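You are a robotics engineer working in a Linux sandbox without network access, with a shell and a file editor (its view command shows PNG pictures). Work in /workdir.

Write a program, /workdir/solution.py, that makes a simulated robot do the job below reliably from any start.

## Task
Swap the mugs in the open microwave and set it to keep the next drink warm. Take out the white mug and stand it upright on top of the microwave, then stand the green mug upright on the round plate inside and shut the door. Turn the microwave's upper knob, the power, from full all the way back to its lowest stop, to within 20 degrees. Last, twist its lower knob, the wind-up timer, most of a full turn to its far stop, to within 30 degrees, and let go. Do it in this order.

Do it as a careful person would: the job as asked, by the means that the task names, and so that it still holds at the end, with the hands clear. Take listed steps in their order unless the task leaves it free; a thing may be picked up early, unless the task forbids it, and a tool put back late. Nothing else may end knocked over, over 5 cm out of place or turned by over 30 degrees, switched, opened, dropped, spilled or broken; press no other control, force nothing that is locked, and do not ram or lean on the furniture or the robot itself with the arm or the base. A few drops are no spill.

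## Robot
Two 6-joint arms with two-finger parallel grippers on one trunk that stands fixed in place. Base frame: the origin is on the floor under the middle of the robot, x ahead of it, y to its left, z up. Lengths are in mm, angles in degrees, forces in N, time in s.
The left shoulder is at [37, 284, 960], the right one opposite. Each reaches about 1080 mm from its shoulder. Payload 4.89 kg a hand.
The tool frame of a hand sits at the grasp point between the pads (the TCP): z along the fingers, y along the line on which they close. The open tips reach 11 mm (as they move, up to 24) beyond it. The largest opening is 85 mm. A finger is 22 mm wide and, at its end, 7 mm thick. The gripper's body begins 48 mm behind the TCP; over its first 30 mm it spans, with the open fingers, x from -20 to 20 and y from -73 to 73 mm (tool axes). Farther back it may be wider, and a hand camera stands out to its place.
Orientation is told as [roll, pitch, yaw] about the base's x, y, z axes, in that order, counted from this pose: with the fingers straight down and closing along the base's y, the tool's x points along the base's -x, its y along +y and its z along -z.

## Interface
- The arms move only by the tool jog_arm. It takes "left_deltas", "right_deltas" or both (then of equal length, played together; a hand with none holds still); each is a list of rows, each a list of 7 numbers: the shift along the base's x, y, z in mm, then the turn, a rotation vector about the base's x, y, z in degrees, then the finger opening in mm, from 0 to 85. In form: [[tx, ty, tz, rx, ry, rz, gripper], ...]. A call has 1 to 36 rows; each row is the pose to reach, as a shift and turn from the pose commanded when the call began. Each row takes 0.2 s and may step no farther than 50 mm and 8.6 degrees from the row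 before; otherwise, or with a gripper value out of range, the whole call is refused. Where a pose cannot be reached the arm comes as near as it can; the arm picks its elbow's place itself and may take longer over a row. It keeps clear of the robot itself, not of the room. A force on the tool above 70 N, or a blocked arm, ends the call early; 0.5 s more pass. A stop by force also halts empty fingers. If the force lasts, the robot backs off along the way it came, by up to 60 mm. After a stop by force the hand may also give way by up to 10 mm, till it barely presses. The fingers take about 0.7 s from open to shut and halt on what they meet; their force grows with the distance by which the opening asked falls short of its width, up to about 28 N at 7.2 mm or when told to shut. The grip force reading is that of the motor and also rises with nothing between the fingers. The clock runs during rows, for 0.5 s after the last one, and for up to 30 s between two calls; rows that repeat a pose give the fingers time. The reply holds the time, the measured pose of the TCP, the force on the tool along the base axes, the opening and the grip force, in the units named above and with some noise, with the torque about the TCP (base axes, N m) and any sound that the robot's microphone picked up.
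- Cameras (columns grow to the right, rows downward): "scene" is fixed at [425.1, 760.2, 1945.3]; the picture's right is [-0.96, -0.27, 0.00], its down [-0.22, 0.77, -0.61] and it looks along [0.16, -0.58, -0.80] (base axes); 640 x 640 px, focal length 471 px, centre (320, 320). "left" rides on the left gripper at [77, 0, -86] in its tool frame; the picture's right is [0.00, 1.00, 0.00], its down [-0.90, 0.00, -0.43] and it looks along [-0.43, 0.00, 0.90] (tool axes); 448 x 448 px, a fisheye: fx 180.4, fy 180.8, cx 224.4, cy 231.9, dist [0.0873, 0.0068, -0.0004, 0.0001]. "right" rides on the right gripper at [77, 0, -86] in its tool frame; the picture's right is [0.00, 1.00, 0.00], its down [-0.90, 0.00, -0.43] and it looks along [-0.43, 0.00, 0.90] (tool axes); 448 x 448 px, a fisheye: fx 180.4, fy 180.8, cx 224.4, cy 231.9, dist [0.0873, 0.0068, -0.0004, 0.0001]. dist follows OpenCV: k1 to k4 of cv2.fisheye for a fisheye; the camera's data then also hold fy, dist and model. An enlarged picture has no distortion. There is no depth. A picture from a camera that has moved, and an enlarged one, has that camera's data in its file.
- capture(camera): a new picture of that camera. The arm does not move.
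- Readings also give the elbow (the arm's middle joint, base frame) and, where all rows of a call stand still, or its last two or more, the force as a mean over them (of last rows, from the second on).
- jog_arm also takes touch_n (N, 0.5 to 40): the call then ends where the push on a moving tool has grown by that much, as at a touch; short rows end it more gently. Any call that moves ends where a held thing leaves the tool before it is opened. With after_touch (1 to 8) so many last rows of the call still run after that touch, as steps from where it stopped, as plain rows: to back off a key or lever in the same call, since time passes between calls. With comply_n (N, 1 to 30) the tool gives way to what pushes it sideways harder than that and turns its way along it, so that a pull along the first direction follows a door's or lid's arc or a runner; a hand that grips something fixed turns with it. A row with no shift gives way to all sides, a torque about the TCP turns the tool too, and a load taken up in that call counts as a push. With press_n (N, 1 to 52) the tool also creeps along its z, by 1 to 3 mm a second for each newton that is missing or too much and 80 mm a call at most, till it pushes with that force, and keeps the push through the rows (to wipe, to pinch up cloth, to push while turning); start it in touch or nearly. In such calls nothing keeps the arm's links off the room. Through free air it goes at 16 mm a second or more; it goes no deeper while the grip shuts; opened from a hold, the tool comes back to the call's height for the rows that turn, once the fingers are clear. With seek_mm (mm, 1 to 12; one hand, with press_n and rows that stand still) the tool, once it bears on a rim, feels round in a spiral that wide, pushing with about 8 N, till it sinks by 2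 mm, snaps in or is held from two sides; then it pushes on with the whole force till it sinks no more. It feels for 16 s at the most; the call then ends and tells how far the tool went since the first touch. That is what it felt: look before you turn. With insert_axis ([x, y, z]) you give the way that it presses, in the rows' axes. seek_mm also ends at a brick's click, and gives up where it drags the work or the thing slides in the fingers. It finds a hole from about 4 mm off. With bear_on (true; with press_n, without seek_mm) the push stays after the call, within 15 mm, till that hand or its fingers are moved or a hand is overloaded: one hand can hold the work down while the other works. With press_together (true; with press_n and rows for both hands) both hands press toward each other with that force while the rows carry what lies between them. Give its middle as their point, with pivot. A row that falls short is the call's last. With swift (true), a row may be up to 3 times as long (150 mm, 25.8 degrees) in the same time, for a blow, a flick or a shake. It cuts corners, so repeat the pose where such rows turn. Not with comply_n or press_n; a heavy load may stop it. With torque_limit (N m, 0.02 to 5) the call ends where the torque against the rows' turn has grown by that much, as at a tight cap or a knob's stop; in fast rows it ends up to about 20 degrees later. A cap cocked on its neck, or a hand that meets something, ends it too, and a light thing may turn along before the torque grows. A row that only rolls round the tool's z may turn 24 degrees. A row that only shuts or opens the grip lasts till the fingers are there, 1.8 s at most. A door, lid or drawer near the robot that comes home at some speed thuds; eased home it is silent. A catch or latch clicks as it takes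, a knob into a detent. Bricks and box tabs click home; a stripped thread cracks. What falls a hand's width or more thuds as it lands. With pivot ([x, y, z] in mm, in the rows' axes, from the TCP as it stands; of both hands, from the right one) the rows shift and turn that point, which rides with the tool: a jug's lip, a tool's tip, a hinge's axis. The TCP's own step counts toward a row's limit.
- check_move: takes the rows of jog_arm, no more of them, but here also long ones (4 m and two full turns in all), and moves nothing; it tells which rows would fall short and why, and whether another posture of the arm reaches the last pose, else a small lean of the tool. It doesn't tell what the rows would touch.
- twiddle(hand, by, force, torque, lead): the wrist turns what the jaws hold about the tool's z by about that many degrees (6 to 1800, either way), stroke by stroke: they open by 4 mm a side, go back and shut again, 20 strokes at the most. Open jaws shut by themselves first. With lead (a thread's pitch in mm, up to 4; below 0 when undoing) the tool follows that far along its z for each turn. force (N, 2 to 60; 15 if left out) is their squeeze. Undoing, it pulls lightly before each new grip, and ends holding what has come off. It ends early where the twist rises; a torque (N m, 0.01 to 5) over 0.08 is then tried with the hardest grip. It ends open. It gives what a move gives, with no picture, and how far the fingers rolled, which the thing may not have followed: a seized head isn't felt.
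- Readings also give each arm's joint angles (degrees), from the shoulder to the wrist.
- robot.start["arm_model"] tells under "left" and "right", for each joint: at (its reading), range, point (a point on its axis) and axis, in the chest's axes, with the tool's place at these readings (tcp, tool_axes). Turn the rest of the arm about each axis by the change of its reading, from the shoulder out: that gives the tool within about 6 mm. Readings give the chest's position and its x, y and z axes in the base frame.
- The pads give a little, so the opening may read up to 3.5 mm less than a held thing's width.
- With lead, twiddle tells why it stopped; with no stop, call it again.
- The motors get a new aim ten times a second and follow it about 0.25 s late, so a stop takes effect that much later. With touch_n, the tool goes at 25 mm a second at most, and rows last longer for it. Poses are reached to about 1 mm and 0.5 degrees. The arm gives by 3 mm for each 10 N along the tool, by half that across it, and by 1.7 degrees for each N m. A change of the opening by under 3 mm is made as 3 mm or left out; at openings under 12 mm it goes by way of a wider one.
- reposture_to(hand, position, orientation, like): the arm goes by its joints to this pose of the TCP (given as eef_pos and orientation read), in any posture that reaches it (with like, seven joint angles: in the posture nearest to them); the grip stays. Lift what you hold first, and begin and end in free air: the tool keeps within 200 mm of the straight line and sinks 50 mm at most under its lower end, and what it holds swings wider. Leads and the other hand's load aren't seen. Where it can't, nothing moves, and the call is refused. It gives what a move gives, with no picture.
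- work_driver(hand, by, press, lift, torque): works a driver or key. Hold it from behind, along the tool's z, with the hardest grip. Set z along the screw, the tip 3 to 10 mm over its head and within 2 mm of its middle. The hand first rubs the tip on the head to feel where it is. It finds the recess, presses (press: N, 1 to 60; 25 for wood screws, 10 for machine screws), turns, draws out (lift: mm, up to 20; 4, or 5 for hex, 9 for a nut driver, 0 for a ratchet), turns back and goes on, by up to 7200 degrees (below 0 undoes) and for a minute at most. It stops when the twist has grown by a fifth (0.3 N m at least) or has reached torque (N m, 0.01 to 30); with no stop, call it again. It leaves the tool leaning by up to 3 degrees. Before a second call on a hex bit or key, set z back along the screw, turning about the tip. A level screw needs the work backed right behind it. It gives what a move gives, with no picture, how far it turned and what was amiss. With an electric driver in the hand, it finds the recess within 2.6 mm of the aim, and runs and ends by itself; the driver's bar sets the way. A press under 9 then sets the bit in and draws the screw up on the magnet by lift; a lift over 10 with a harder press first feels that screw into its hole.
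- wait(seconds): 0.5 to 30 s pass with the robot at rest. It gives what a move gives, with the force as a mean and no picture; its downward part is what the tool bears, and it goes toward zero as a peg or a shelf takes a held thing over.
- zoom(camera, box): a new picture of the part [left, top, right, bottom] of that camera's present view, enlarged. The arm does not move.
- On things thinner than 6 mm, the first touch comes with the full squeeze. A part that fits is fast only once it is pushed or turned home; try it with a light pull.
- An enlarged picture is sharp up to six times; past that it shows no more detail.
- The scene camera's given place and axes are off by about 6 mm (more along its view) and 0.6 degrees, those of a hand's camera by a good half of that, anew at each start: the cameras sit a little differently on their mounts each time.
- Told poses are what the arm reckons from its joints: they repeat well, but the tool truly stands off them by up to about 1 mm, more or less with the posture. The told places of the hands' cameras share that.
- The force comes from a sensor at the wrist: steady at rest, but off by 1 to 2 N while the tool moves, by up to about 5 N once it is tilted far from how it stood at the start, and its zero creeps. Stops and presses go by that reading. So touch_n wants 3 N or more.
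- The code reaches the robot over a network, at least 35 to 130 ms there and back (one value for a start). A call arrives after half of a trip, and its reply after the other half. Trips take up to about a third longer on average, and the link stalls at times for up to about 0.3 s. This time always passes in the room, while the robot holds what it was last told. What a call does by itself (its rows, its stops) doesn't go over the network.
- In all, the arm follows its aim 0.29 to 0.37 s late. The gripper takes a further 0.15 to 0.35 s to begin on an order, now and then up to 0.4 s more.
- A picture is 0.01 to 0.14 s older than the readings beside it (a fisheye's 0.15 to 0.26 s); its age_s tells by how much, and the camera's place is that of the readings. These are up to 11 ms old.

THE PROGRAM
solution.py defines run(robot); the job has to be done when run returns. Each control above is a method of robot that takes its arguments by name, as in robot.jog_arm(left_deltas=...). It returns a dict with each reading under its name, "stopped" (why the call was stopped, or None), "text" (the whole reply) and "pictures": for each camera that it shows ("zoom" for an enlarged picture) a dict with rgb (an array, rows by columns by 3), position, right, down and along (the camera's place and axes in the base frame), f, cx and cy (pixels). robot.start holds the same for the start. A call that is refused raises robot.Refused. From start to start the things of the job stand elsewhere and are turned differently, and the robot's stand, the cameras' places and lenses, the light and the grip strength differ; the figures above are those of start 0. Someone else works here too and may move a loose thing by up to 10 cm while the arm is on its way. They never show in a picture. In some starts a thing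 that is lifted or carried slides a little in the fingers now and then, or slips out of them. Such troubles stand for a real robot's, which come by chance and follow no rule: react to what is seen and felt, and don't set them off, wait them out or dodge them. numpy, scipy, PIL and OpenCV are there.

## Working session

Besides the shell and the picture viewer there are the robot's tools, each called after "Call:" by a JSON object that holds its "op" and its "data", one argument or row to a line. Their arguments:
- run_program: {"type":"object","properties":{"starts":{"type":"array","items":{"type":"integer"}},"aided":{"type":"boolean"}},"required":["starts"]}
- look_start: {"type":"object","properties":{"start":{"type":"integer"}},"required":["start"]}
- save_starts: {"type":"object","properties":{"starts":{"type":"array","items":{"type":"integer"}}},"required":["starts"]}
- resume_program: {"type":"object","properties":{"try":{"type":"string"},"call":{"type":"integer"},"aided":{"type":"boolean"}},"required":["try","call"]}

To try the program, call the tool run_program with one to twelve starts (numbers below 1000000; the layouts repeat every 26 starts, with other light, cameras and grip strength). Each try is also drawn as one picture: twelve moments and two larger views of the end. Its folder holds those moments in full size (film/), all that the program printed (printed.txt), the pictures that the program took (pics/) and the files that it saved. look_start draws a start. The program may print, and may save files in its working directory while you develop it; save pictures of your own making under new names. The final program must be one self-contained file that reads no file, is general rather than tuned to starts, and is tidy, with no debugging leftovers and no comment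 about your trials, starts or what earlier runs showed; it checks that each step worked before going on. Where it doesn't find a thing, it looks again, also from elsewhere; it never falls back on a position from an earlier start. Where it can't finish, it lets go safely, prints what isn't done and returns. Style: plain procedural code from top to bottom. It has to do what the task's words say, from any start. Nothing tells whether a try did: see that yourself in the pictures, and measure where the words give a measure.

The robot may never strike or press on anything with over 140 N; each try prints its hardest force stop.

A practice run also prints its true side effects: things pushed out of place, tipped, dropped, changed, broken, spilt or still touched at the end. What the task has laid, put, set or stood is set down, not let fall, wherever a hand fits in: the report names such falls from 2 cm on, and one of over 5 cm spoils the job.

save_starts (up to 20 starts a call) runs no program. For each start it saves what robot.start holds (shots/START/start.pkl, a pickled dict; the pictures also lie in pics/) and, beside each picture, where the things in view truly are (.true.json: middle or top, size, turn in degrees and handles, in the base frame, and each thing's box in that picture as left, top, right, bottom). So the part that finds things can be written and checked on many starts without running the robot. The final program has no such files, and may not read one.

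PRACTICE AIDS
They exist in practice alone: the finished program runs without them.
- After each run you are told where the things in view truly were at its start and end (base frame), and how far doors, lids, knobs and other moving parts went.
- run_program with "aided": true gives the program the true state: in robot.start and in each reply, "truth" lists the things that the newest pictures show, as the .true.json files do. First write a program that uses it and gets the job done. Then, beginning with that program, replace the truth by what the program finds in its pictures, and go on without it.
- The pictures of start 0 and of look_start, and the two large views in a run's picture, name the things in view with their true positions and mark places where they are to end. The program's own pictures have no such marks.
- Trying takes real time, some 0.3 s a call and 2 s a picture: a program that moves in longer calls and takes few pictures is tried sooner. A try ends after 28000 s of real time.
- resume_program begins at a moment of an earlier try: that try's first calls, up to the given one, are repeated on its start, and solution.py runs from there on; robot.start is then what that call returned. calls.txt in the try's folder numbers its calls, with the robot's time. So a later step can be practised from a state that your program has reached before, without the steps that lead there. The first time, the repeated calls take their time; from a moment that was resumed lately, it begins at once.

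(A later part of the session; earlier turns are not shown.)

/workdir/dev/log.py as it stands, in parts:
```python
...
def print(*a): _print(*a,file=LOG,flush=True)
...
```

View /workdir/runs/032_start114/film.png

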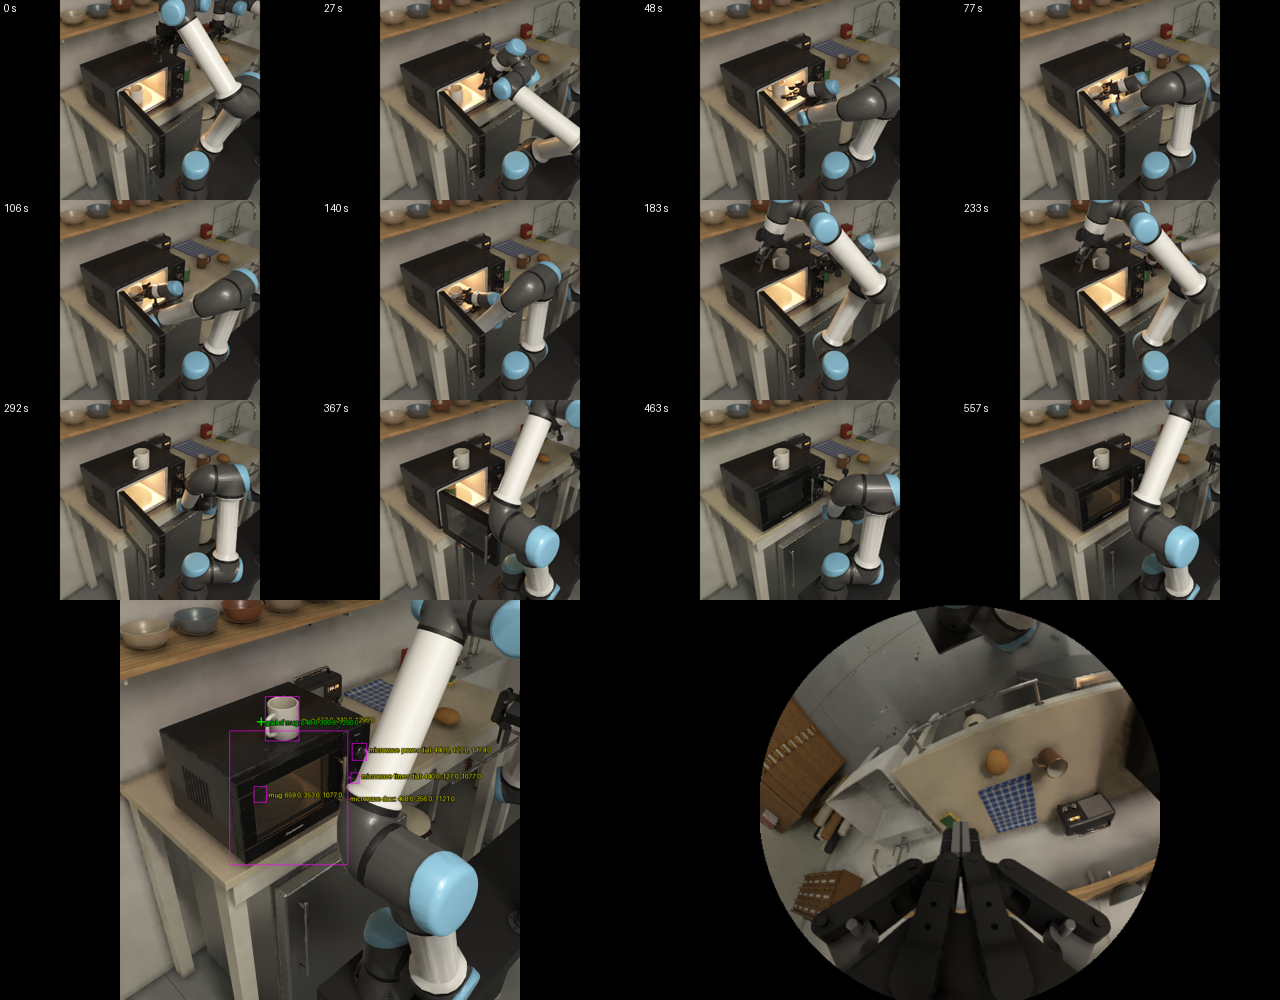

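Call:
{"op": "run_program", "data": {
  "starts": [262,523,786,1048,1309,1574,1835,2096,2357,2619,5220,7821]
}}

```text
start 262: the program ran to its end; ended at 530 s after 308 calls; force stops 0; side effects: none; picture: runs/033_start262/film.png
truly, at the start (base frame, mm): mug middle [856.0, 195.0, 1077.0], turned 180.0 degrees; microwave top top [848.0, 200.0, 1250.0], turned -90.0 degrees; mug middle [894.0, -201.0, 1025.0], turned -136.0 degrees; microwave plate top [834.0, 247.0, 1032.0], turned -90.0 degrees; microwave door middle [482.0, 444.0, 1121.0], turned to 100.0 degrees (shut 0.0, open 100.0); microwave power dial middle [640.0, 26.0, 1174.0], turned to 180.0 degrees (shut 0.0, open 180.0); microwave timer dial middle [640.0, 26.0, 1077.0], turned to 0.0 degrees (shut 0.0, open 300.0)
truly, at the end (base frame, mm): mug middle [779.0, 217.0, 1295.0], turned 98.0 degrees; microwave top top [848.0, 200.0, 1250.0], turned -90.0 degrees; mug middle [821.0, 267.0, 1077.0], turned 164.0 degrees; microwave door middle [668.0, 256.0, 1121.0], turned to 0.0 degrees (shut 0.0, open 100.0); microwave power dial middle [640.0, 26.0, 1174.0], turned to 0.0 degrees (shut 0.0, open 180.0); microwave timer dial middle [640.0, 26.0, 1077.0], turned to 297.8 degrees (shut 0.0, open 300.0)
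truly, parts that move: microwave door turns from 0 (shut) to 100 (open) degrees: 100 at the start, -0 to 100 on the way, 0 at the end; microwave power dial turns from 0 (shut) to 180 (open) degrees: 180 at the start, -0 to 180 on the way, 0 at the end; microwave timer dial turns from 0 (shut) to 300 (open) degrees: 0 at the start, 0 to 300 on the way, 297.8 at the end; microwave turntable turns from 0 (shut) to 90 (open) degrees: -0 at the start, -0 to 1474.2 on the way, 1474.2 at the end; radio volume knob turns from 0 (shut) to 270 (open) degrees: 0 at the start, 0 to 0 on the way, 0 at the end; radio tuning knob turns from 0 (shut) to 270 (open) degrees: 0 at the start, 0 to 0 on the way, 0 at the end

start 523: the program ran to its end; ended at 415 s after 232 calls; force stops 0; side effects: none; picture: runs/033_start523/film.png
truly, at the start (base frame, mm): mug middle [806.0, 204.0, 1077.0], turned -89.0 degrees; microwave top top [848.0, 200.0, 1250.0], turned -90.0 degrees; mug middle [938.0, -213.0, 1025.0], turned 135.0 degrees; microwave plate top [834.0, 247.0, 1032.0], turned -90.0 degrees; microwave door middle [482.0, 444.0, 1121.0], turned to 100.0 degrees (shut 0.0, open 100.0); microwave power dial middle [640.0, 26.0, 1174.0], turned to 180.0 degrees (shut 0.0, open 180.0); microwave timer dial middle [640.0, 26.0, 1077.0], turned to 0.0 degrees (shut 0.0, open 300.0)
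truly, at the end (base frame, mm): mug middle [779.0, 182.0, 1295.0], turned -100.0 degrees; mug middle [840.0, 215.0, 1077.0], turned -124.0 degrees; microwave door middle [668.0, 256.0, 1121.0], turned to 0.0 degrees (shut 0.0, open 100.0); microwave power dial middle [640.0, 26.0, 1174.0], turned to 0.0 degrees (shut 0.0, open 180.0); microwave timer dial middle [640.0, 26.0, 1077.0], turned to 297.9 degrees (shut 0.0, open 300.0)
truly, parts that move: microwave door turns from 0 (shut) to 100 (open) degrees: 100 at the start, -0 to 100 on the way, 0 at the end; microwave power dial turns from 0 (shut) to 180 (open) degrees: 180 at the start, -0 to 180 on the way, 0 at the end; microwave timer dial turns from 0 (shut) to 300 (open) degrees: 0 at the start, 0 to 299.9 on the way, 297.9 at the end; microwave turntable turns from 0 (shut) to 90 (open) degrees: 0 at the start, 0 to 1359.6 on the way, 1359.6 at the end; radio volume knob turns from 0 (shut) to 270 (open) degrees: 0 at the start, 0 to 0 on the way, 0 at the end; radio tuning knob turns from 0 (shut) to 270 (open) degrees: 0 at the start, 0 to 0 on the way, 0 at the end

start 786: the program ran to its end; ended at 491 s after 279 calls; force stops 0; side effects: none; picture: runs/033_start786/film.png
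truly, at the start (base frame, mm): mug middle [775.0, 459.0, 1077.0], turned 18.0 degrees; microwave top top [848.0, 400.0, 1250.0], turned -90.0 degrees; mug middle [805.0, -37.0, 1025.0], turned 14.0 degrees; microwave door middle [482.0, 644.0, 1121.0], turned to 100.0 degrees (shut 0.0, open 100.0); microwave power dial middle [640.0, 226.0, 1174.0], turned to 180.0 degrees (shut 0.0, open 180.0); microwave timer dial middle [640.0, 226.0, 1077.0], turned to 0.0 degrees (shut 0.0, open 300.0); bread roll middle [773.0, -410.0, 1007.0]; mug middle [824.0, -237.0, 1025.0], turned -110.0 degrees
truly, at the end (base frame, mm): mug middle [784.0, 382.0, 1295.0], turned -85.0 degrees; mug middle [840.0, 425.0, 1077.0], turned -104.0 degrees; microwave door middle [668.0, 456.0, 1121.0], turned to 0.0 degrees (shut 0.0, open 100.0); microwave power dial middle [640.0, 226.0, 1174.0], turned to 0.0 degrees (shut 0.0, open 180.0); microwave timer dial middle [640.0, 226.0, 1077.0], turned to 298.0 degrees (shut 0.0, open 300.0)
truly, parts that move: microwave door turns from 0 (shut) to 100 (open) degrees: 100 at the start, -0 to 100 on the way, 0 at the end; microwave power dial turns from 0 (shut) to 180 (open) degrees: 180 at the start, -0 to 180 on the way, 0 at the end; microwave timer dial turns from 0 (shut) to 300 (open) degrees: 0 at the start, 0 to 300 on the way, 298 at the end; microwave turntable turns from 0 (shut) to 90 (open) degrees: -0 at the start, -0.4 to 1431.9 on the way, 1431.9 at the end; radio volume knob turns from 0 (shut) to 270 (open) degrees: 0 at the start, 0 to 0 on the way, 0 at the end; radio tuning knob turns from 0 (shut) to 270 (open) degrees: 0 at the start, 0 to 0 on the way, 0 at the end

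start 1048: the program ran to its end; ended at 442 s after 232 calls; force stops 0; side effects: none; picture: runs/033_start1048/film.png
truly, at the start (base frame, mm): mug middle [634.0, 243.0, 1077.0], turned -81.0 degrees; microwave top top [698.0, 250.0, 1250.0], turned -90.0 degrees; mug middle [897.0, -204.0, 1025.0], turned -74.0 degrees; microwave plate top [684.0, 298.0, 1032.0], turned -90.0 degrees; microwave door middle [332.0, 494.0, 1121.0], turned to 100.0 degrees (shut 0.0, open 100.0); microwave power dial middle [490.0, 77.0, 1174.0], turned to 180.0 degrees (shut 0.0, open 180.0); microwave timer dial middle [490.0, 77.0, 1077.0], turned to 0.0 degrees (shut 0.0, open 300.0)
truly, at the end (base frame, mm): mug middle [606.0, 235.0, 1295.0], turned -83.0 degrees; microwave top top [698.0, 250.0, 1250.0], turned -90.0 degrees; mug middle [687.0, 317.0, 1077.0], turned 119.0 degrees; microwave door middle [518.0, 306.0, 1121.0], turned to 0.0 degrees (shut 0.0, open 100.0); microwave power dial middle [490.0, 77.0, 1174.0], turned to 0.0 degrees (shut 0.0, open 180.0); microwave timer dial middle [490.0, 77.0, 1077.0], turned to 297.8 degrees (shut 0.0, open 300.0)
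truly, parts that move: microwave door turns from 0 (shut) to 100 (open) degrees: 100 at the start, -0 to 100 on the way, 0 at the end; microwave power dial turns from 0 (shut) to 180 (open) degrees: 180 at the start, -0 to 180 on the way, 0 at the end; microwave timer dial turns from 0 (shut) to 300 (open) degrees: 0 at the start, 0 to 300 on the way, 297.8 at the end; microwave turntable turns from 0 (shut) to 90 (open) degrees: 0 at the start, -0.3 to 1438.9 on the way, 1438.9 at the end; radio volume knob turns from 0 (shut) to 270 (open) degrees: 0 at the start, 0 to 0 on the way, 0 at the end; radio tuning knob turns from 0 (shut) to 270 (open) degrees: 0 at the start, 0 to 0 on the way, 0 at the end

start 1309: the program ran to its end; ended at 445 s after 253 calls; force stops 0; side effects: none; picture: runs/033_start1309/film.png
truly, at the start (base frame, mm): mug middle [840.0, 200.0, 1077.0], turned -43.0 degrees; microwave top top [848.0, 200.0, 1250.0], turned -90.0 degrees; mug middle [781.0, -121.0, 1025.0], turned 114.0 degrees; microwave plate top [834.0, 247.0, 1032.0], turned -90.0 degrees; microwave door middle [482.0, 444.0, 1121.0], turned to 100.0 degrees (shut 0.0, open 100.0); microwave power dial middle [640.0, 26.0, 1174.0], turned to 180.0 degrees (shut 0.0, open 180.0); microwave timer dial middle [640.0, 26.0, 1077.0], turned to 0.0 degrees (shut 0.0, open 300.0)
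truly, at the end (base frame, mm): mug middle [783.0, 181.0, 1295.0], turned -86.0 degrees; mug middle [863.0, 259.0, 1077.0], turned -23.0 degrees; microwave door middle [668.0, 256.0, 1121.0], turned to 0.0 degrees (shut 0.0, open 100.0); microwave power dial middle [640.0, 26.0, 1174.0], turned to 0.0 degrees (shut 0.0, open 180.0); microwave timer dial middle [640.0, 26.0, 1077.0], turned to 297.8 degrees (shut 0.0, open 300.0)
truly, parts that move: microwave door turns from 0 (shut) to 100 (open) degrees: 100 at the start, -0 to 100 on the way, 0 at the end; microwave power dial turns from 0 (shut) to 180 (open) degrees: 180 at the start, 0 to 180 on the way, 0 at the end; microwave timer dial turns from 0 (shut) to 300 (open) degrees: 0 at the start, 0 to 300 on the way, 297.8 at the end; microwave turntable turns from 0 (shut) to 90 (open) degrees: 0 at the start, -0.2 to 1460.9 on the way, 1460.9 at the end; radio volume knob turns from 0 (shut) to 270 (open) degrees: 0 at the start, 0 to 0 on the way, 0 at the end; radio tuning knob turns from 0 (shut) to 270 (open) degrees: 0 at the start, 0 to 0 on the way, 0 at the end

start 1574: the program ran to its end; ended at 500 s after 287 calls; force stops 0; side effects: none; picture: runs/033_start1574/film.png
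truly, at the start (base frame, mm): mug middle [836.0, 327.0, 1077.0], turned -93.0 degrees; microwave top top [848.0, 200.0, 1250.0], turned -90.0 degrees; mug middle [861.0, -87.0, 1025.0], turned -139.0 degrees; microwave plate top [834.0, 247.0, 1032.0], turned -90.0 degrees; microwave door middle [482.0, 444.0, 1121.0], turned to 100.0 degrees (shut 0.0, open 100.0); microwave power dial middle [640.0, 26.0, 1174.0], turned to 180.0 degrees (shut 0.0, open 180.0); microwave timer dial middle [640.0, 26.0, 1077.0], turned to 0.0 degrees (shut 0.0, open 300.0)
truly, at the end (base frame, mm): mug middle [758.0, 182.0, 1295.0], turned -84.0 degrees; mug middle [835.0, 221.0, 1077.0], turned -118.0 degrees; microwave door middle [668.0, 256.0, 1121.0], turned to 0.0 degrees (shut 0.0, open 100.0); microwave power dial middle [640.0, 26.0, 1174.0], turned to 0.0 degrees (shut 0.0, open 180.0); microwave timer dial middle [640.0, 26.0, 1077.0], turned to 297.8 degrees (shut 0.0, open 300.0)
truly, parts that move: microwave door turns from 0 (shut) to 100 (open) degrees: 100 at the start, -0 to 100 on the way, 0 at the end; microwave power dial turns from 0 (shut) to 180 (open) degrees: 180 at the start, -0 to 180 on the way, 0 at the end; microwave timer dial turns from 0 (shut) to 300 (open) degrees: 0 at the start, 0 to 300 on the way, 297.8 at the end; microwave turntable turns from 0 (shut) to 90 (open) degrees: 0 at the start, -0.4 to 1360.2 on the way, 1360.2 at the end; radio volume knob turns from 0 (shut) to 270 (open) degrees: 0 at the start, 0 to 0 on the way, 0 at the end; radio tuning knob turns from 0 (shut) to 270 (open) degrees: 0 at the start, 0 to 0 on the way, 0 at the end

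start 1835: the program ran to its end; ended at 475 s after 279 calls; force stops 0; side effects: none; picture: runs/033_start1835/film.png
truly, at the start (base frame, mm): mug middle [872.0, 210.0, 1077.0], turned 103.0 degrees; microwave top top [848.0, 200.0, 1250.0], turned -90.0 degrees; mug middle [815.0, -140.0, 1025.0], turned 5.0 degrees; microwave plate top [834.0, 247.0, 1032.0], turned -90.0 degrees; microwave door middle [482.0, 444.0, 1121.0], turned to 100.0 degrees (shut 0.0, open 100.0); microwave power dial middle [640.0, 26.0, 1174.0], turned to 180.0 degrees (shut 0.0, open 180.0); microwave timer dial middle [640.0, 26.0, 1077.0], turned to 0.0 degrees (shut 0.0, open 300.0)
truly, at the end (base frame, mm): mug middle [750.0, 219.0, 1295.0], turned 107.0 degrees; mug middle [833.0, 219.0, 1077.0], turned -114.0 degrees; microwave door middle [668.0, 256.0, 1121.0], turned to 0.0 degrees (shut 0.0, open 100.0); microwave power dial middle [640.0, 26.0, 1174.0], turned to 0.0 degrees (shut 0.0, open 180.0); microwave timer dial middle [640.0, 26.0, 1077.0], turned to 297.9 degrees (shut 0.0, open 300.0)
truly, parts that move: microwave door turns from 0 (shut) to 100 (open) degrees: 100 at the start, -0 to 100 on the way, 0 at the end; microwave power dial turns from 0 (shut) to 180 (open) degrees: 180 at the start, -0 to 180 on the way, 0 at the end; microwave timer dial turns from 0 (shut) to 300 (open) degrees: 0 at the start, 0 to 300 on the way, 297.9 at the end; microwave turntable turns from 0 (shut) to 90 (open) degrees: 0 at the start, -1.1 to 1358.5 on the way, 1358.5 at the end; radio volume knob turns from 0 (shut) to 270 (open) degrees: 0 at the start, 0 to 0 on the way, 0 at the end; radio tuning knob turns from 0 (shut) to 270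 (open) degrees: 0 at the start, 0 to 0 on the way, 0 at the end

start 2096: the program ran to its end; ended at 467 s after 257 calls; force stops 0; side effects: none; picture: runs/033_start2096/film.png
truly, at the start (base frame, mm): mug middle [881.0, 213.0, 1077.0], turned -89.0 degrees; microwave top top [848.0, 200.0, 1250.0], turned -90.0 degrees; mug middle [1006.0, -248.0, 1025.0], turned 167.0 degrees; microwave plate top [834.0, 247.0, 1032.0], turned -90.0 degrees; microwave door middle [482.0, 444.0, 1121.0], turned to 100.0 degrees (shut 0.0, open 100.0); microwave power dial middle [640.0, 26.0, 1174.0], turned to 180.0 degrees (shut 0.0, open 180.0); microwave timer dial middle [640.0, 26.0, 1077.0], turned to 0.0 degrees (shut 0.0, open 300.0)
truly, at the end (base frame, mm): mug middle [757.0, 180.0, 1295.0], turned -84.0 degrees; microwave top top [848.0, 200.0, 1250.0], turned -90.0 degrees; mug middle [859.0, 248.0, 1077.0], turned -26.0 degrees; microwave door middle [668.0, 256.0, 1121.0], turned to 0.0 degrees (shut 0.0, open 100.0); microwave power dial middle [640.0, 26.0, 1174.0], turned to 0.0 degrees (shut 0.0, open 180.0); microwave timer dial middle [640.0, 26.0, 1077.0], turned to 297.8 degrees (shut 0.0, open 300.0)
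truly, parts that move: microwave door turns from 0 (shut) to 100 (open) degrees: 100 at the start, -0 to 100 on the way, 0 at the end; microwave power dial turns from 0 (shut) to 180 (open) degrees: 180 at the start, -0 to 180 on the way, 0 at the end; microwave timer dial turns from 0 (shut) to 300 (open) degrees: 0 at the start, 0 to 300 on the way, 297.8 at the end; microwave turntable turns from 0 (shut) to 90 (open) degrees: -0 at the start, -0 to 1454.7 on the way, 1454.7 at the end; radio volume knob turns from 0 (shut) to 270 (open) degrees: 0 at the start, 0 to 0 on the way, 0 at the end; radio tuning knob turns from 0 (shut) to 270 (open) degrees: 0 at the start, 0 to 0 on the way, 0 at the end

start 2357: the program ran to its end; ended at 471 s after 274 calls; force stops 0; side effects: none; picture: runs/033_start2357/film.png
truly, at the start (base frame, mm): mug middle [821.0, 206.0, 1077.0], turned 87.0 degrees; microwave top top [848.0, 200.0, 1250.0], turned -90.0 degrees; mug middle [956.0, -209.0, 1025.0], turned -18.0 degrees; microwave plate top [834.0, 247.0, 1032.0], turned -90.0 degrees; microwave door middle [482.0, 444.0, 1121.0], turned to 100.0 degrees (shut 0.0, open 100.0); microwave power dial middle [640.0, 26.0, 1174.0], turned to 180.0 degrees (shut 0.0, open 180.0); microwave timer dial middle [640.0, 26.0, 1077.0], turned to 0.0 degrees (shut 0.0, open 300.0)
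truly, at the end (base frame, mm): mug middle [749.0, 219.0, 1295.0], turned 108.0 degrees; mug middle [813.0, 251.0, 1077.0], turned -150.0 degrees; microwave door middle [668.0, 256.0, 1121.0], turned to 0.0 degrees (shut 0.0, open 100.0); microwave power dial middle [640.0, 26.0, 1174.0], turned to 0.0 degrees (shut 0.0, open 180.0); microwave timer dial middle [640.0, 26.0, 1077.0], turned to 297.9 degrees (shut 0.0, open 300.0)
truly, parts that move: microwave door turns from 0 (shut) to 100 (open) degrees: 100 at the start, -0 to 100 on the way, 0 at the end; microwave power dial turns from 0 (shut) to 180 (open) degrees: 180 at the start, -0 to 180 on the way, 0 at the end; microwave timer dial turns from 0 (shut) to 300 (open) degrees: 0 at the start, 0 to 300 on the way, 297.9 at the end; microwave turntable turns from 0 (shut) to 90 (open) degrees: -0 at the start, -0.1 to 1516.9 on the way, 1516.9 at the end; radio volume knob turns from 0 (shut) to 270 (open) degrees: 0 at the start, 0 to 0 on the way, 0 at the end; radio tuning knob turns from 0 (shut) to 270 (open) degrees: 0 at the start, 0 to 0 on the way, 0 at the end

start 2619: the program ran to its end; ended at 412 s after 228 calls; force stops 0; side effects: none; picture: runs/033_start2619/film.png
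truly, at the start (base frame, mm): mug middle [764.0, 271.0, 1077.0], turned -78.0 degrees; microwave top top [848.0, 200.0, 1250.0], turned -90.0 degrees; mug middle [901.0, -237.0, 1025.0], turned -35.0 degrees; microwave plate top [834.0, 247.0, 1032.0], turned -90.0 degrees; microwave door middle [482.0, 444.0, 1121.0], turned to 100.0 degrees (shut 0.0, open 100.0); microwave power dial middle [640.0, 26.0, 1174.0], turned to 180.0 degrees (shut 0.0, open 180.0); microwave timer dial middle [640.0, 26.0, 1077.0], turned to 0.0 degrees (shut 0.0, open 300.0)
truly, at the end (base frame, mm): mug middle [760.0, 181.0, 1295.0], turned -77.0 degrees; microwave top top [848.0, 200.0, 1250.0], turned -90.0 degrees; mug middle [854.0, 249.0, 1077.0], turned 43.0 degrees; microwave door middle [668.0, 256.0, 1121.0], turned to 0.0 degrees (shut 0.0, open 100.0); microwave power dial middle [640.0, 26.0, 1174.0], turned to 0.0 degrees (shut 0.0, open 180.0); microwave timer dial middle [640.0, 26.0, 1077.0], turned to 297.9 degrees (shut 0.0, open 300.0)
truly, parts that move: microwave door turns from 0 (shut) to 100 (open) degrees: 100 at the start, -0 to 100 on the way, 0 at the end; microwave power dial turns from 0 (shut) to 180 (open) degrees: 180 at the start, -0 to 180 on the way, 0 at the end; microwave timer dial turns from 0 (shut) to 300 (open) degrees: 0 at the start, 0 to 300 on the way, 297.9 at the end; microwave turntable turns from 0 (shut) to 90 (open) degrees: 0 at the start, -0.2 to 1352.7 on the way, 1352.7 at the end; radio volume knob turns from 0 (shut) to 270 (open) degrees: 0 at the start, 0 to 0 on the way, 0 at the end; radio tuning knob turns from 0 (shut) to 270 (open) degrees: 0 at the start, 0 to 0 on the way, 0 at the end

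start 5220: the program ran to its end; ended at 453 s after 257 calls; force stops 0; side effects: none; picture: runs/033_start5220/film.png
truly, at the start (base frame, mm): mug middle [699.0, 338.0, 1077.0], turned -23.0 degrees; microwave top top [698.0, 250.0, 1250.0], turned -90.0 degrees; mug middle [646.0, -128.0, 1025.0], turned -100.0 degrees; microwave plate top [684.0, 298.0, 1032.0], turned -90.0 degrees; microwave door middle [332.0, 494.0, 1121.0], turned to 100.0 degrees (shut 0.0, open 100.0); microwave power dial middle [490.0, 77.0, 1174.0], turned to 180.0 degrees (shut 0.0, open 180.0); microwave timer dial middle [490.0, 77.0, 1077.0], turned to 0.0 degrees (shut 0.0, open 300.0)
truly, at the end (base frame, mm): mug middle [634.0, 231.0, 1295.0], turned -87.0 degrees; mug middle [703.0, 307.0, 1077.0], turned 68.0 degrees; microwave door middle [518.0, 306.0, 1121.0], turned to 0.0 degrees (shut 0.0, open 100.0); microwave power dial middle [490.0, 77.0, 1174.0], turned to 0.0 degrees (shut 0.0, open 180.0); microwave timer dial middle [490.0, 77.0, 1077.0], turned to 297.9 degrees (shut 0.0, open 300.0)
truly, parts that move: microwave door turns from 0 (shut) to 100 (open) degrees: 100 at the start, -0 to 100 on the way, 0 at the end; microwave power dial turns from 0 (shut) to 180 (open) degrees: 180 at the start, -0 to 180 on the way, 0 at the end; microwave timer dial turns from 0 (shut) to 300 (open) degrees: 0 at the start, 0 to 300 on the way, 297.9 at the end; microwave turntable turns from 0 (shut) to 90 (open) degrees: -0 at the start, -0.3 to 1394.2 on the way, 1394.2 at the end; radio volume knob turns from 0 (shut) to 270 (open) degrees: 0 at the start, 0 to 0 on the way, 0 at the end; radio tuning knob turns from 0 (shut) to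 270 (open) degrees: 0 at the start, 0 to 0 on the way, 0 at the end

start 7821: the program ran to its end; ended at 426 s after 227 calls; force stops 0; side effects: none; picture: runs/033_start7821/film.png
truly, at the start (base frame, mm): mug middle [805.0, 280.0, 1077.0], turned 116.0 degrees; microwave top top [848.0, 200.0, 1250.0], turned -90.0 degrees; mug middle [711.0, -224.0, 1025.0], turned 122.0 degrees; microwave door middle [482.0, 444.0, 1121.0], turned to 100.0 degrees (shut 0.0, open 100.0); microwave power dial middle [640.0, 26.0, 1174.0], turned to 180.0 degrees (shut 0.0, open 180.0); microwave timer dial middle [640.0, 26.0, 1077.0], turned to 0.0 degrees (shut 0.0, open 300.0)
truly, at the end (base frame, mm): mug middle [778.0, 219.0, 1295.0], turned 99.0 degrees; mug middle [851.0, 277.0, 1077.0], turned 14.0 degrees; microwave door middle [668.0, 256.0, 1121.0], turned to 0.0 degrees (shut 0.0, open 100.0); microwave power dial middle [640.0, 26.0, 1174.0], turned to 0.0 degrees (shut 0.0, open 180.0); microwave timer dial middle [640.0, 26.0, 1077.0], turned to 297.8 degrees (shut 0.0, open 300.0)
truly, parts that move: microwave door turns from 0 (shut) to 100 (open) degrees: 100 at the start, -0 to 100 on the way, 0 at the end; microwave power dial turns from 0 (shut) to 180 (open) degrees: 180 at the start, -0 to 180 on the way, 0 at the end; microwave timer dial turns from 0 (shut) to 300 (open) degrees: 0 at the start, 0 to 300 on the way, 297.8 at the end; microwave turntable turns from 0 (shut) to 90 (open) degrees: -0 at the start, -0.1 to 1498.6 on the way, 1498.6 at the end; radio volume knob turns from 0 (shut) to 270 (open) degrees: 0 at the start, 0 to 0 on the way, 0 at the end; radio tuning knob turns from 0 (shut)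 to 270 (open) degrees: 0 at the start, 0 to 0 on the way, 0 at the end
```

```bash
cd /workdir && for d in runs/033_*; do printf "%s:%s " $(basename $d) $(wc -c < $d/printed.txt); done; echo; cmp solution.py runs/033_start262/solution.py && cmp solution.py runs/032_start104/solution.py && echo same-file
python - <<'EOF'
import numpy as np, glob
from PIL import Image, ImageDraw
R={262:((848,200),(779,217,98),(821,267,164)),523:((848,200),(779,182,-100),(840,215,-124)),786:((848,400),(784,382,-85),(840,425,-104)),
1048:((698,250),(606,235,-83),(687,317,119)),1309:((848,200),(783,181,-86),(863,259,-23)),1574:((848,200),(758,182,-84),(835,221,-118)),
1835:((848,200),(750,219,107),(833,219,-114)),2096:((848,200),(757,180,-84),(859,248,-26)),2357:((848,200),(749,219,108),(813,251,-150)),
2619:((848,200),(760,181,-77),(854,249,43)),5220:((698,250),(634,231,-87),(703,307,68)),7821:((848,200),(778,219,99),(851,277,14))}
ax=lambda m: np.array(m[:2])-19.5*np.array([np.cos(np.radians(m[2])),np.sin(np.radians(m[2]))])
print([(s,round(123+(ax(w)-t)[0]),round(np.linalg.norm(ax(g)-(np.array(t)+[-14,47])))) for s,(t,w,g) in R.items()])
ds=sorted(glob.glob('runs/032_*')+glob.glob('runs/033_*'))
M=Image.new('RGB',(6*260,4*260))
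for i,d in enumerate(ds):
    im=Image.open(sorted(glob.glob(d+'/film/*.png'))[-1]).convert('RGB').resize((260,260)); ImageDraw.Draw(im).text((3,3),d.split('start')[1],fill=(255,255,0))
    M.paste(im,(i%6*260,i//6*260))
M.save('pics/ends_unaided.png')
EOF
```

```text
033_start1048:0 033_start1309:0 033_start1574:0 033_start1835:0 033_start2096:0 033_start2357:0 033_start2619:0 033_start262:0 033_start5220:0 033_start523:0 033_start7821:0 033_start786:0 
same-file
[(262, 57, 16), (523, 57, 23), (786, 57, 11), (1048, 29, 13), (1309, 57, 23), (1574, 31, 13), (1835, 31, 12), (2096, 30, 12), (2357, 30, 14), (2619, 31, 13), (5220, 58, 14), (7821, 56, 25)]
```

View /workdir/pics/ends_unaided.png

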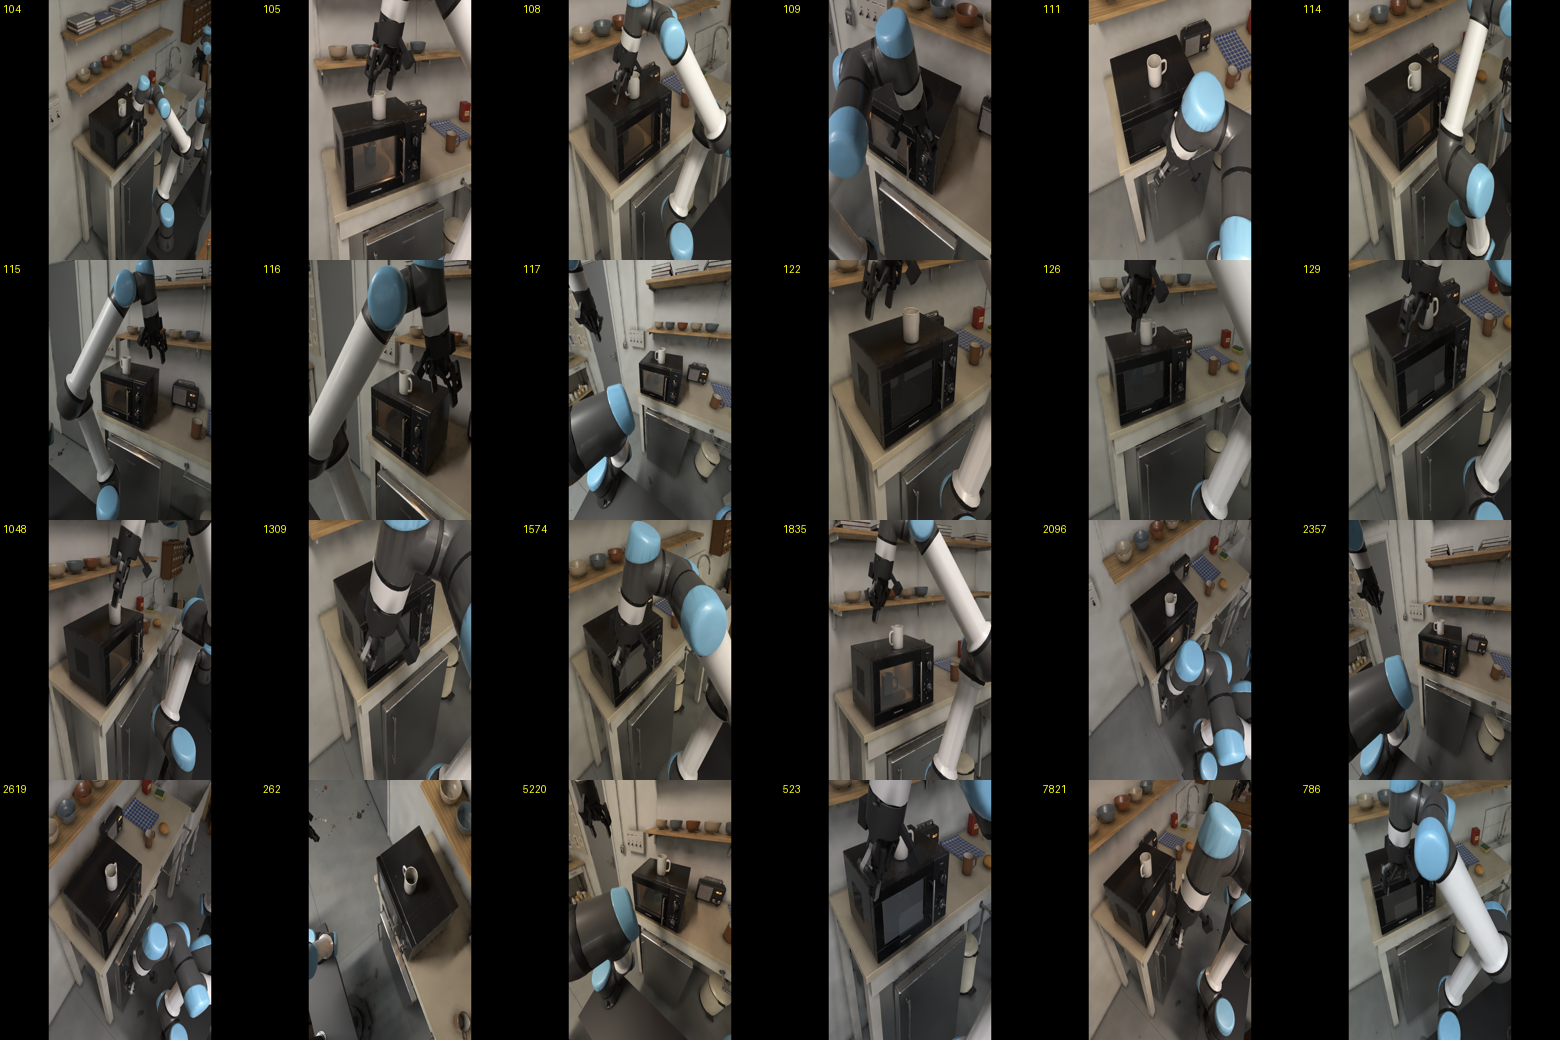

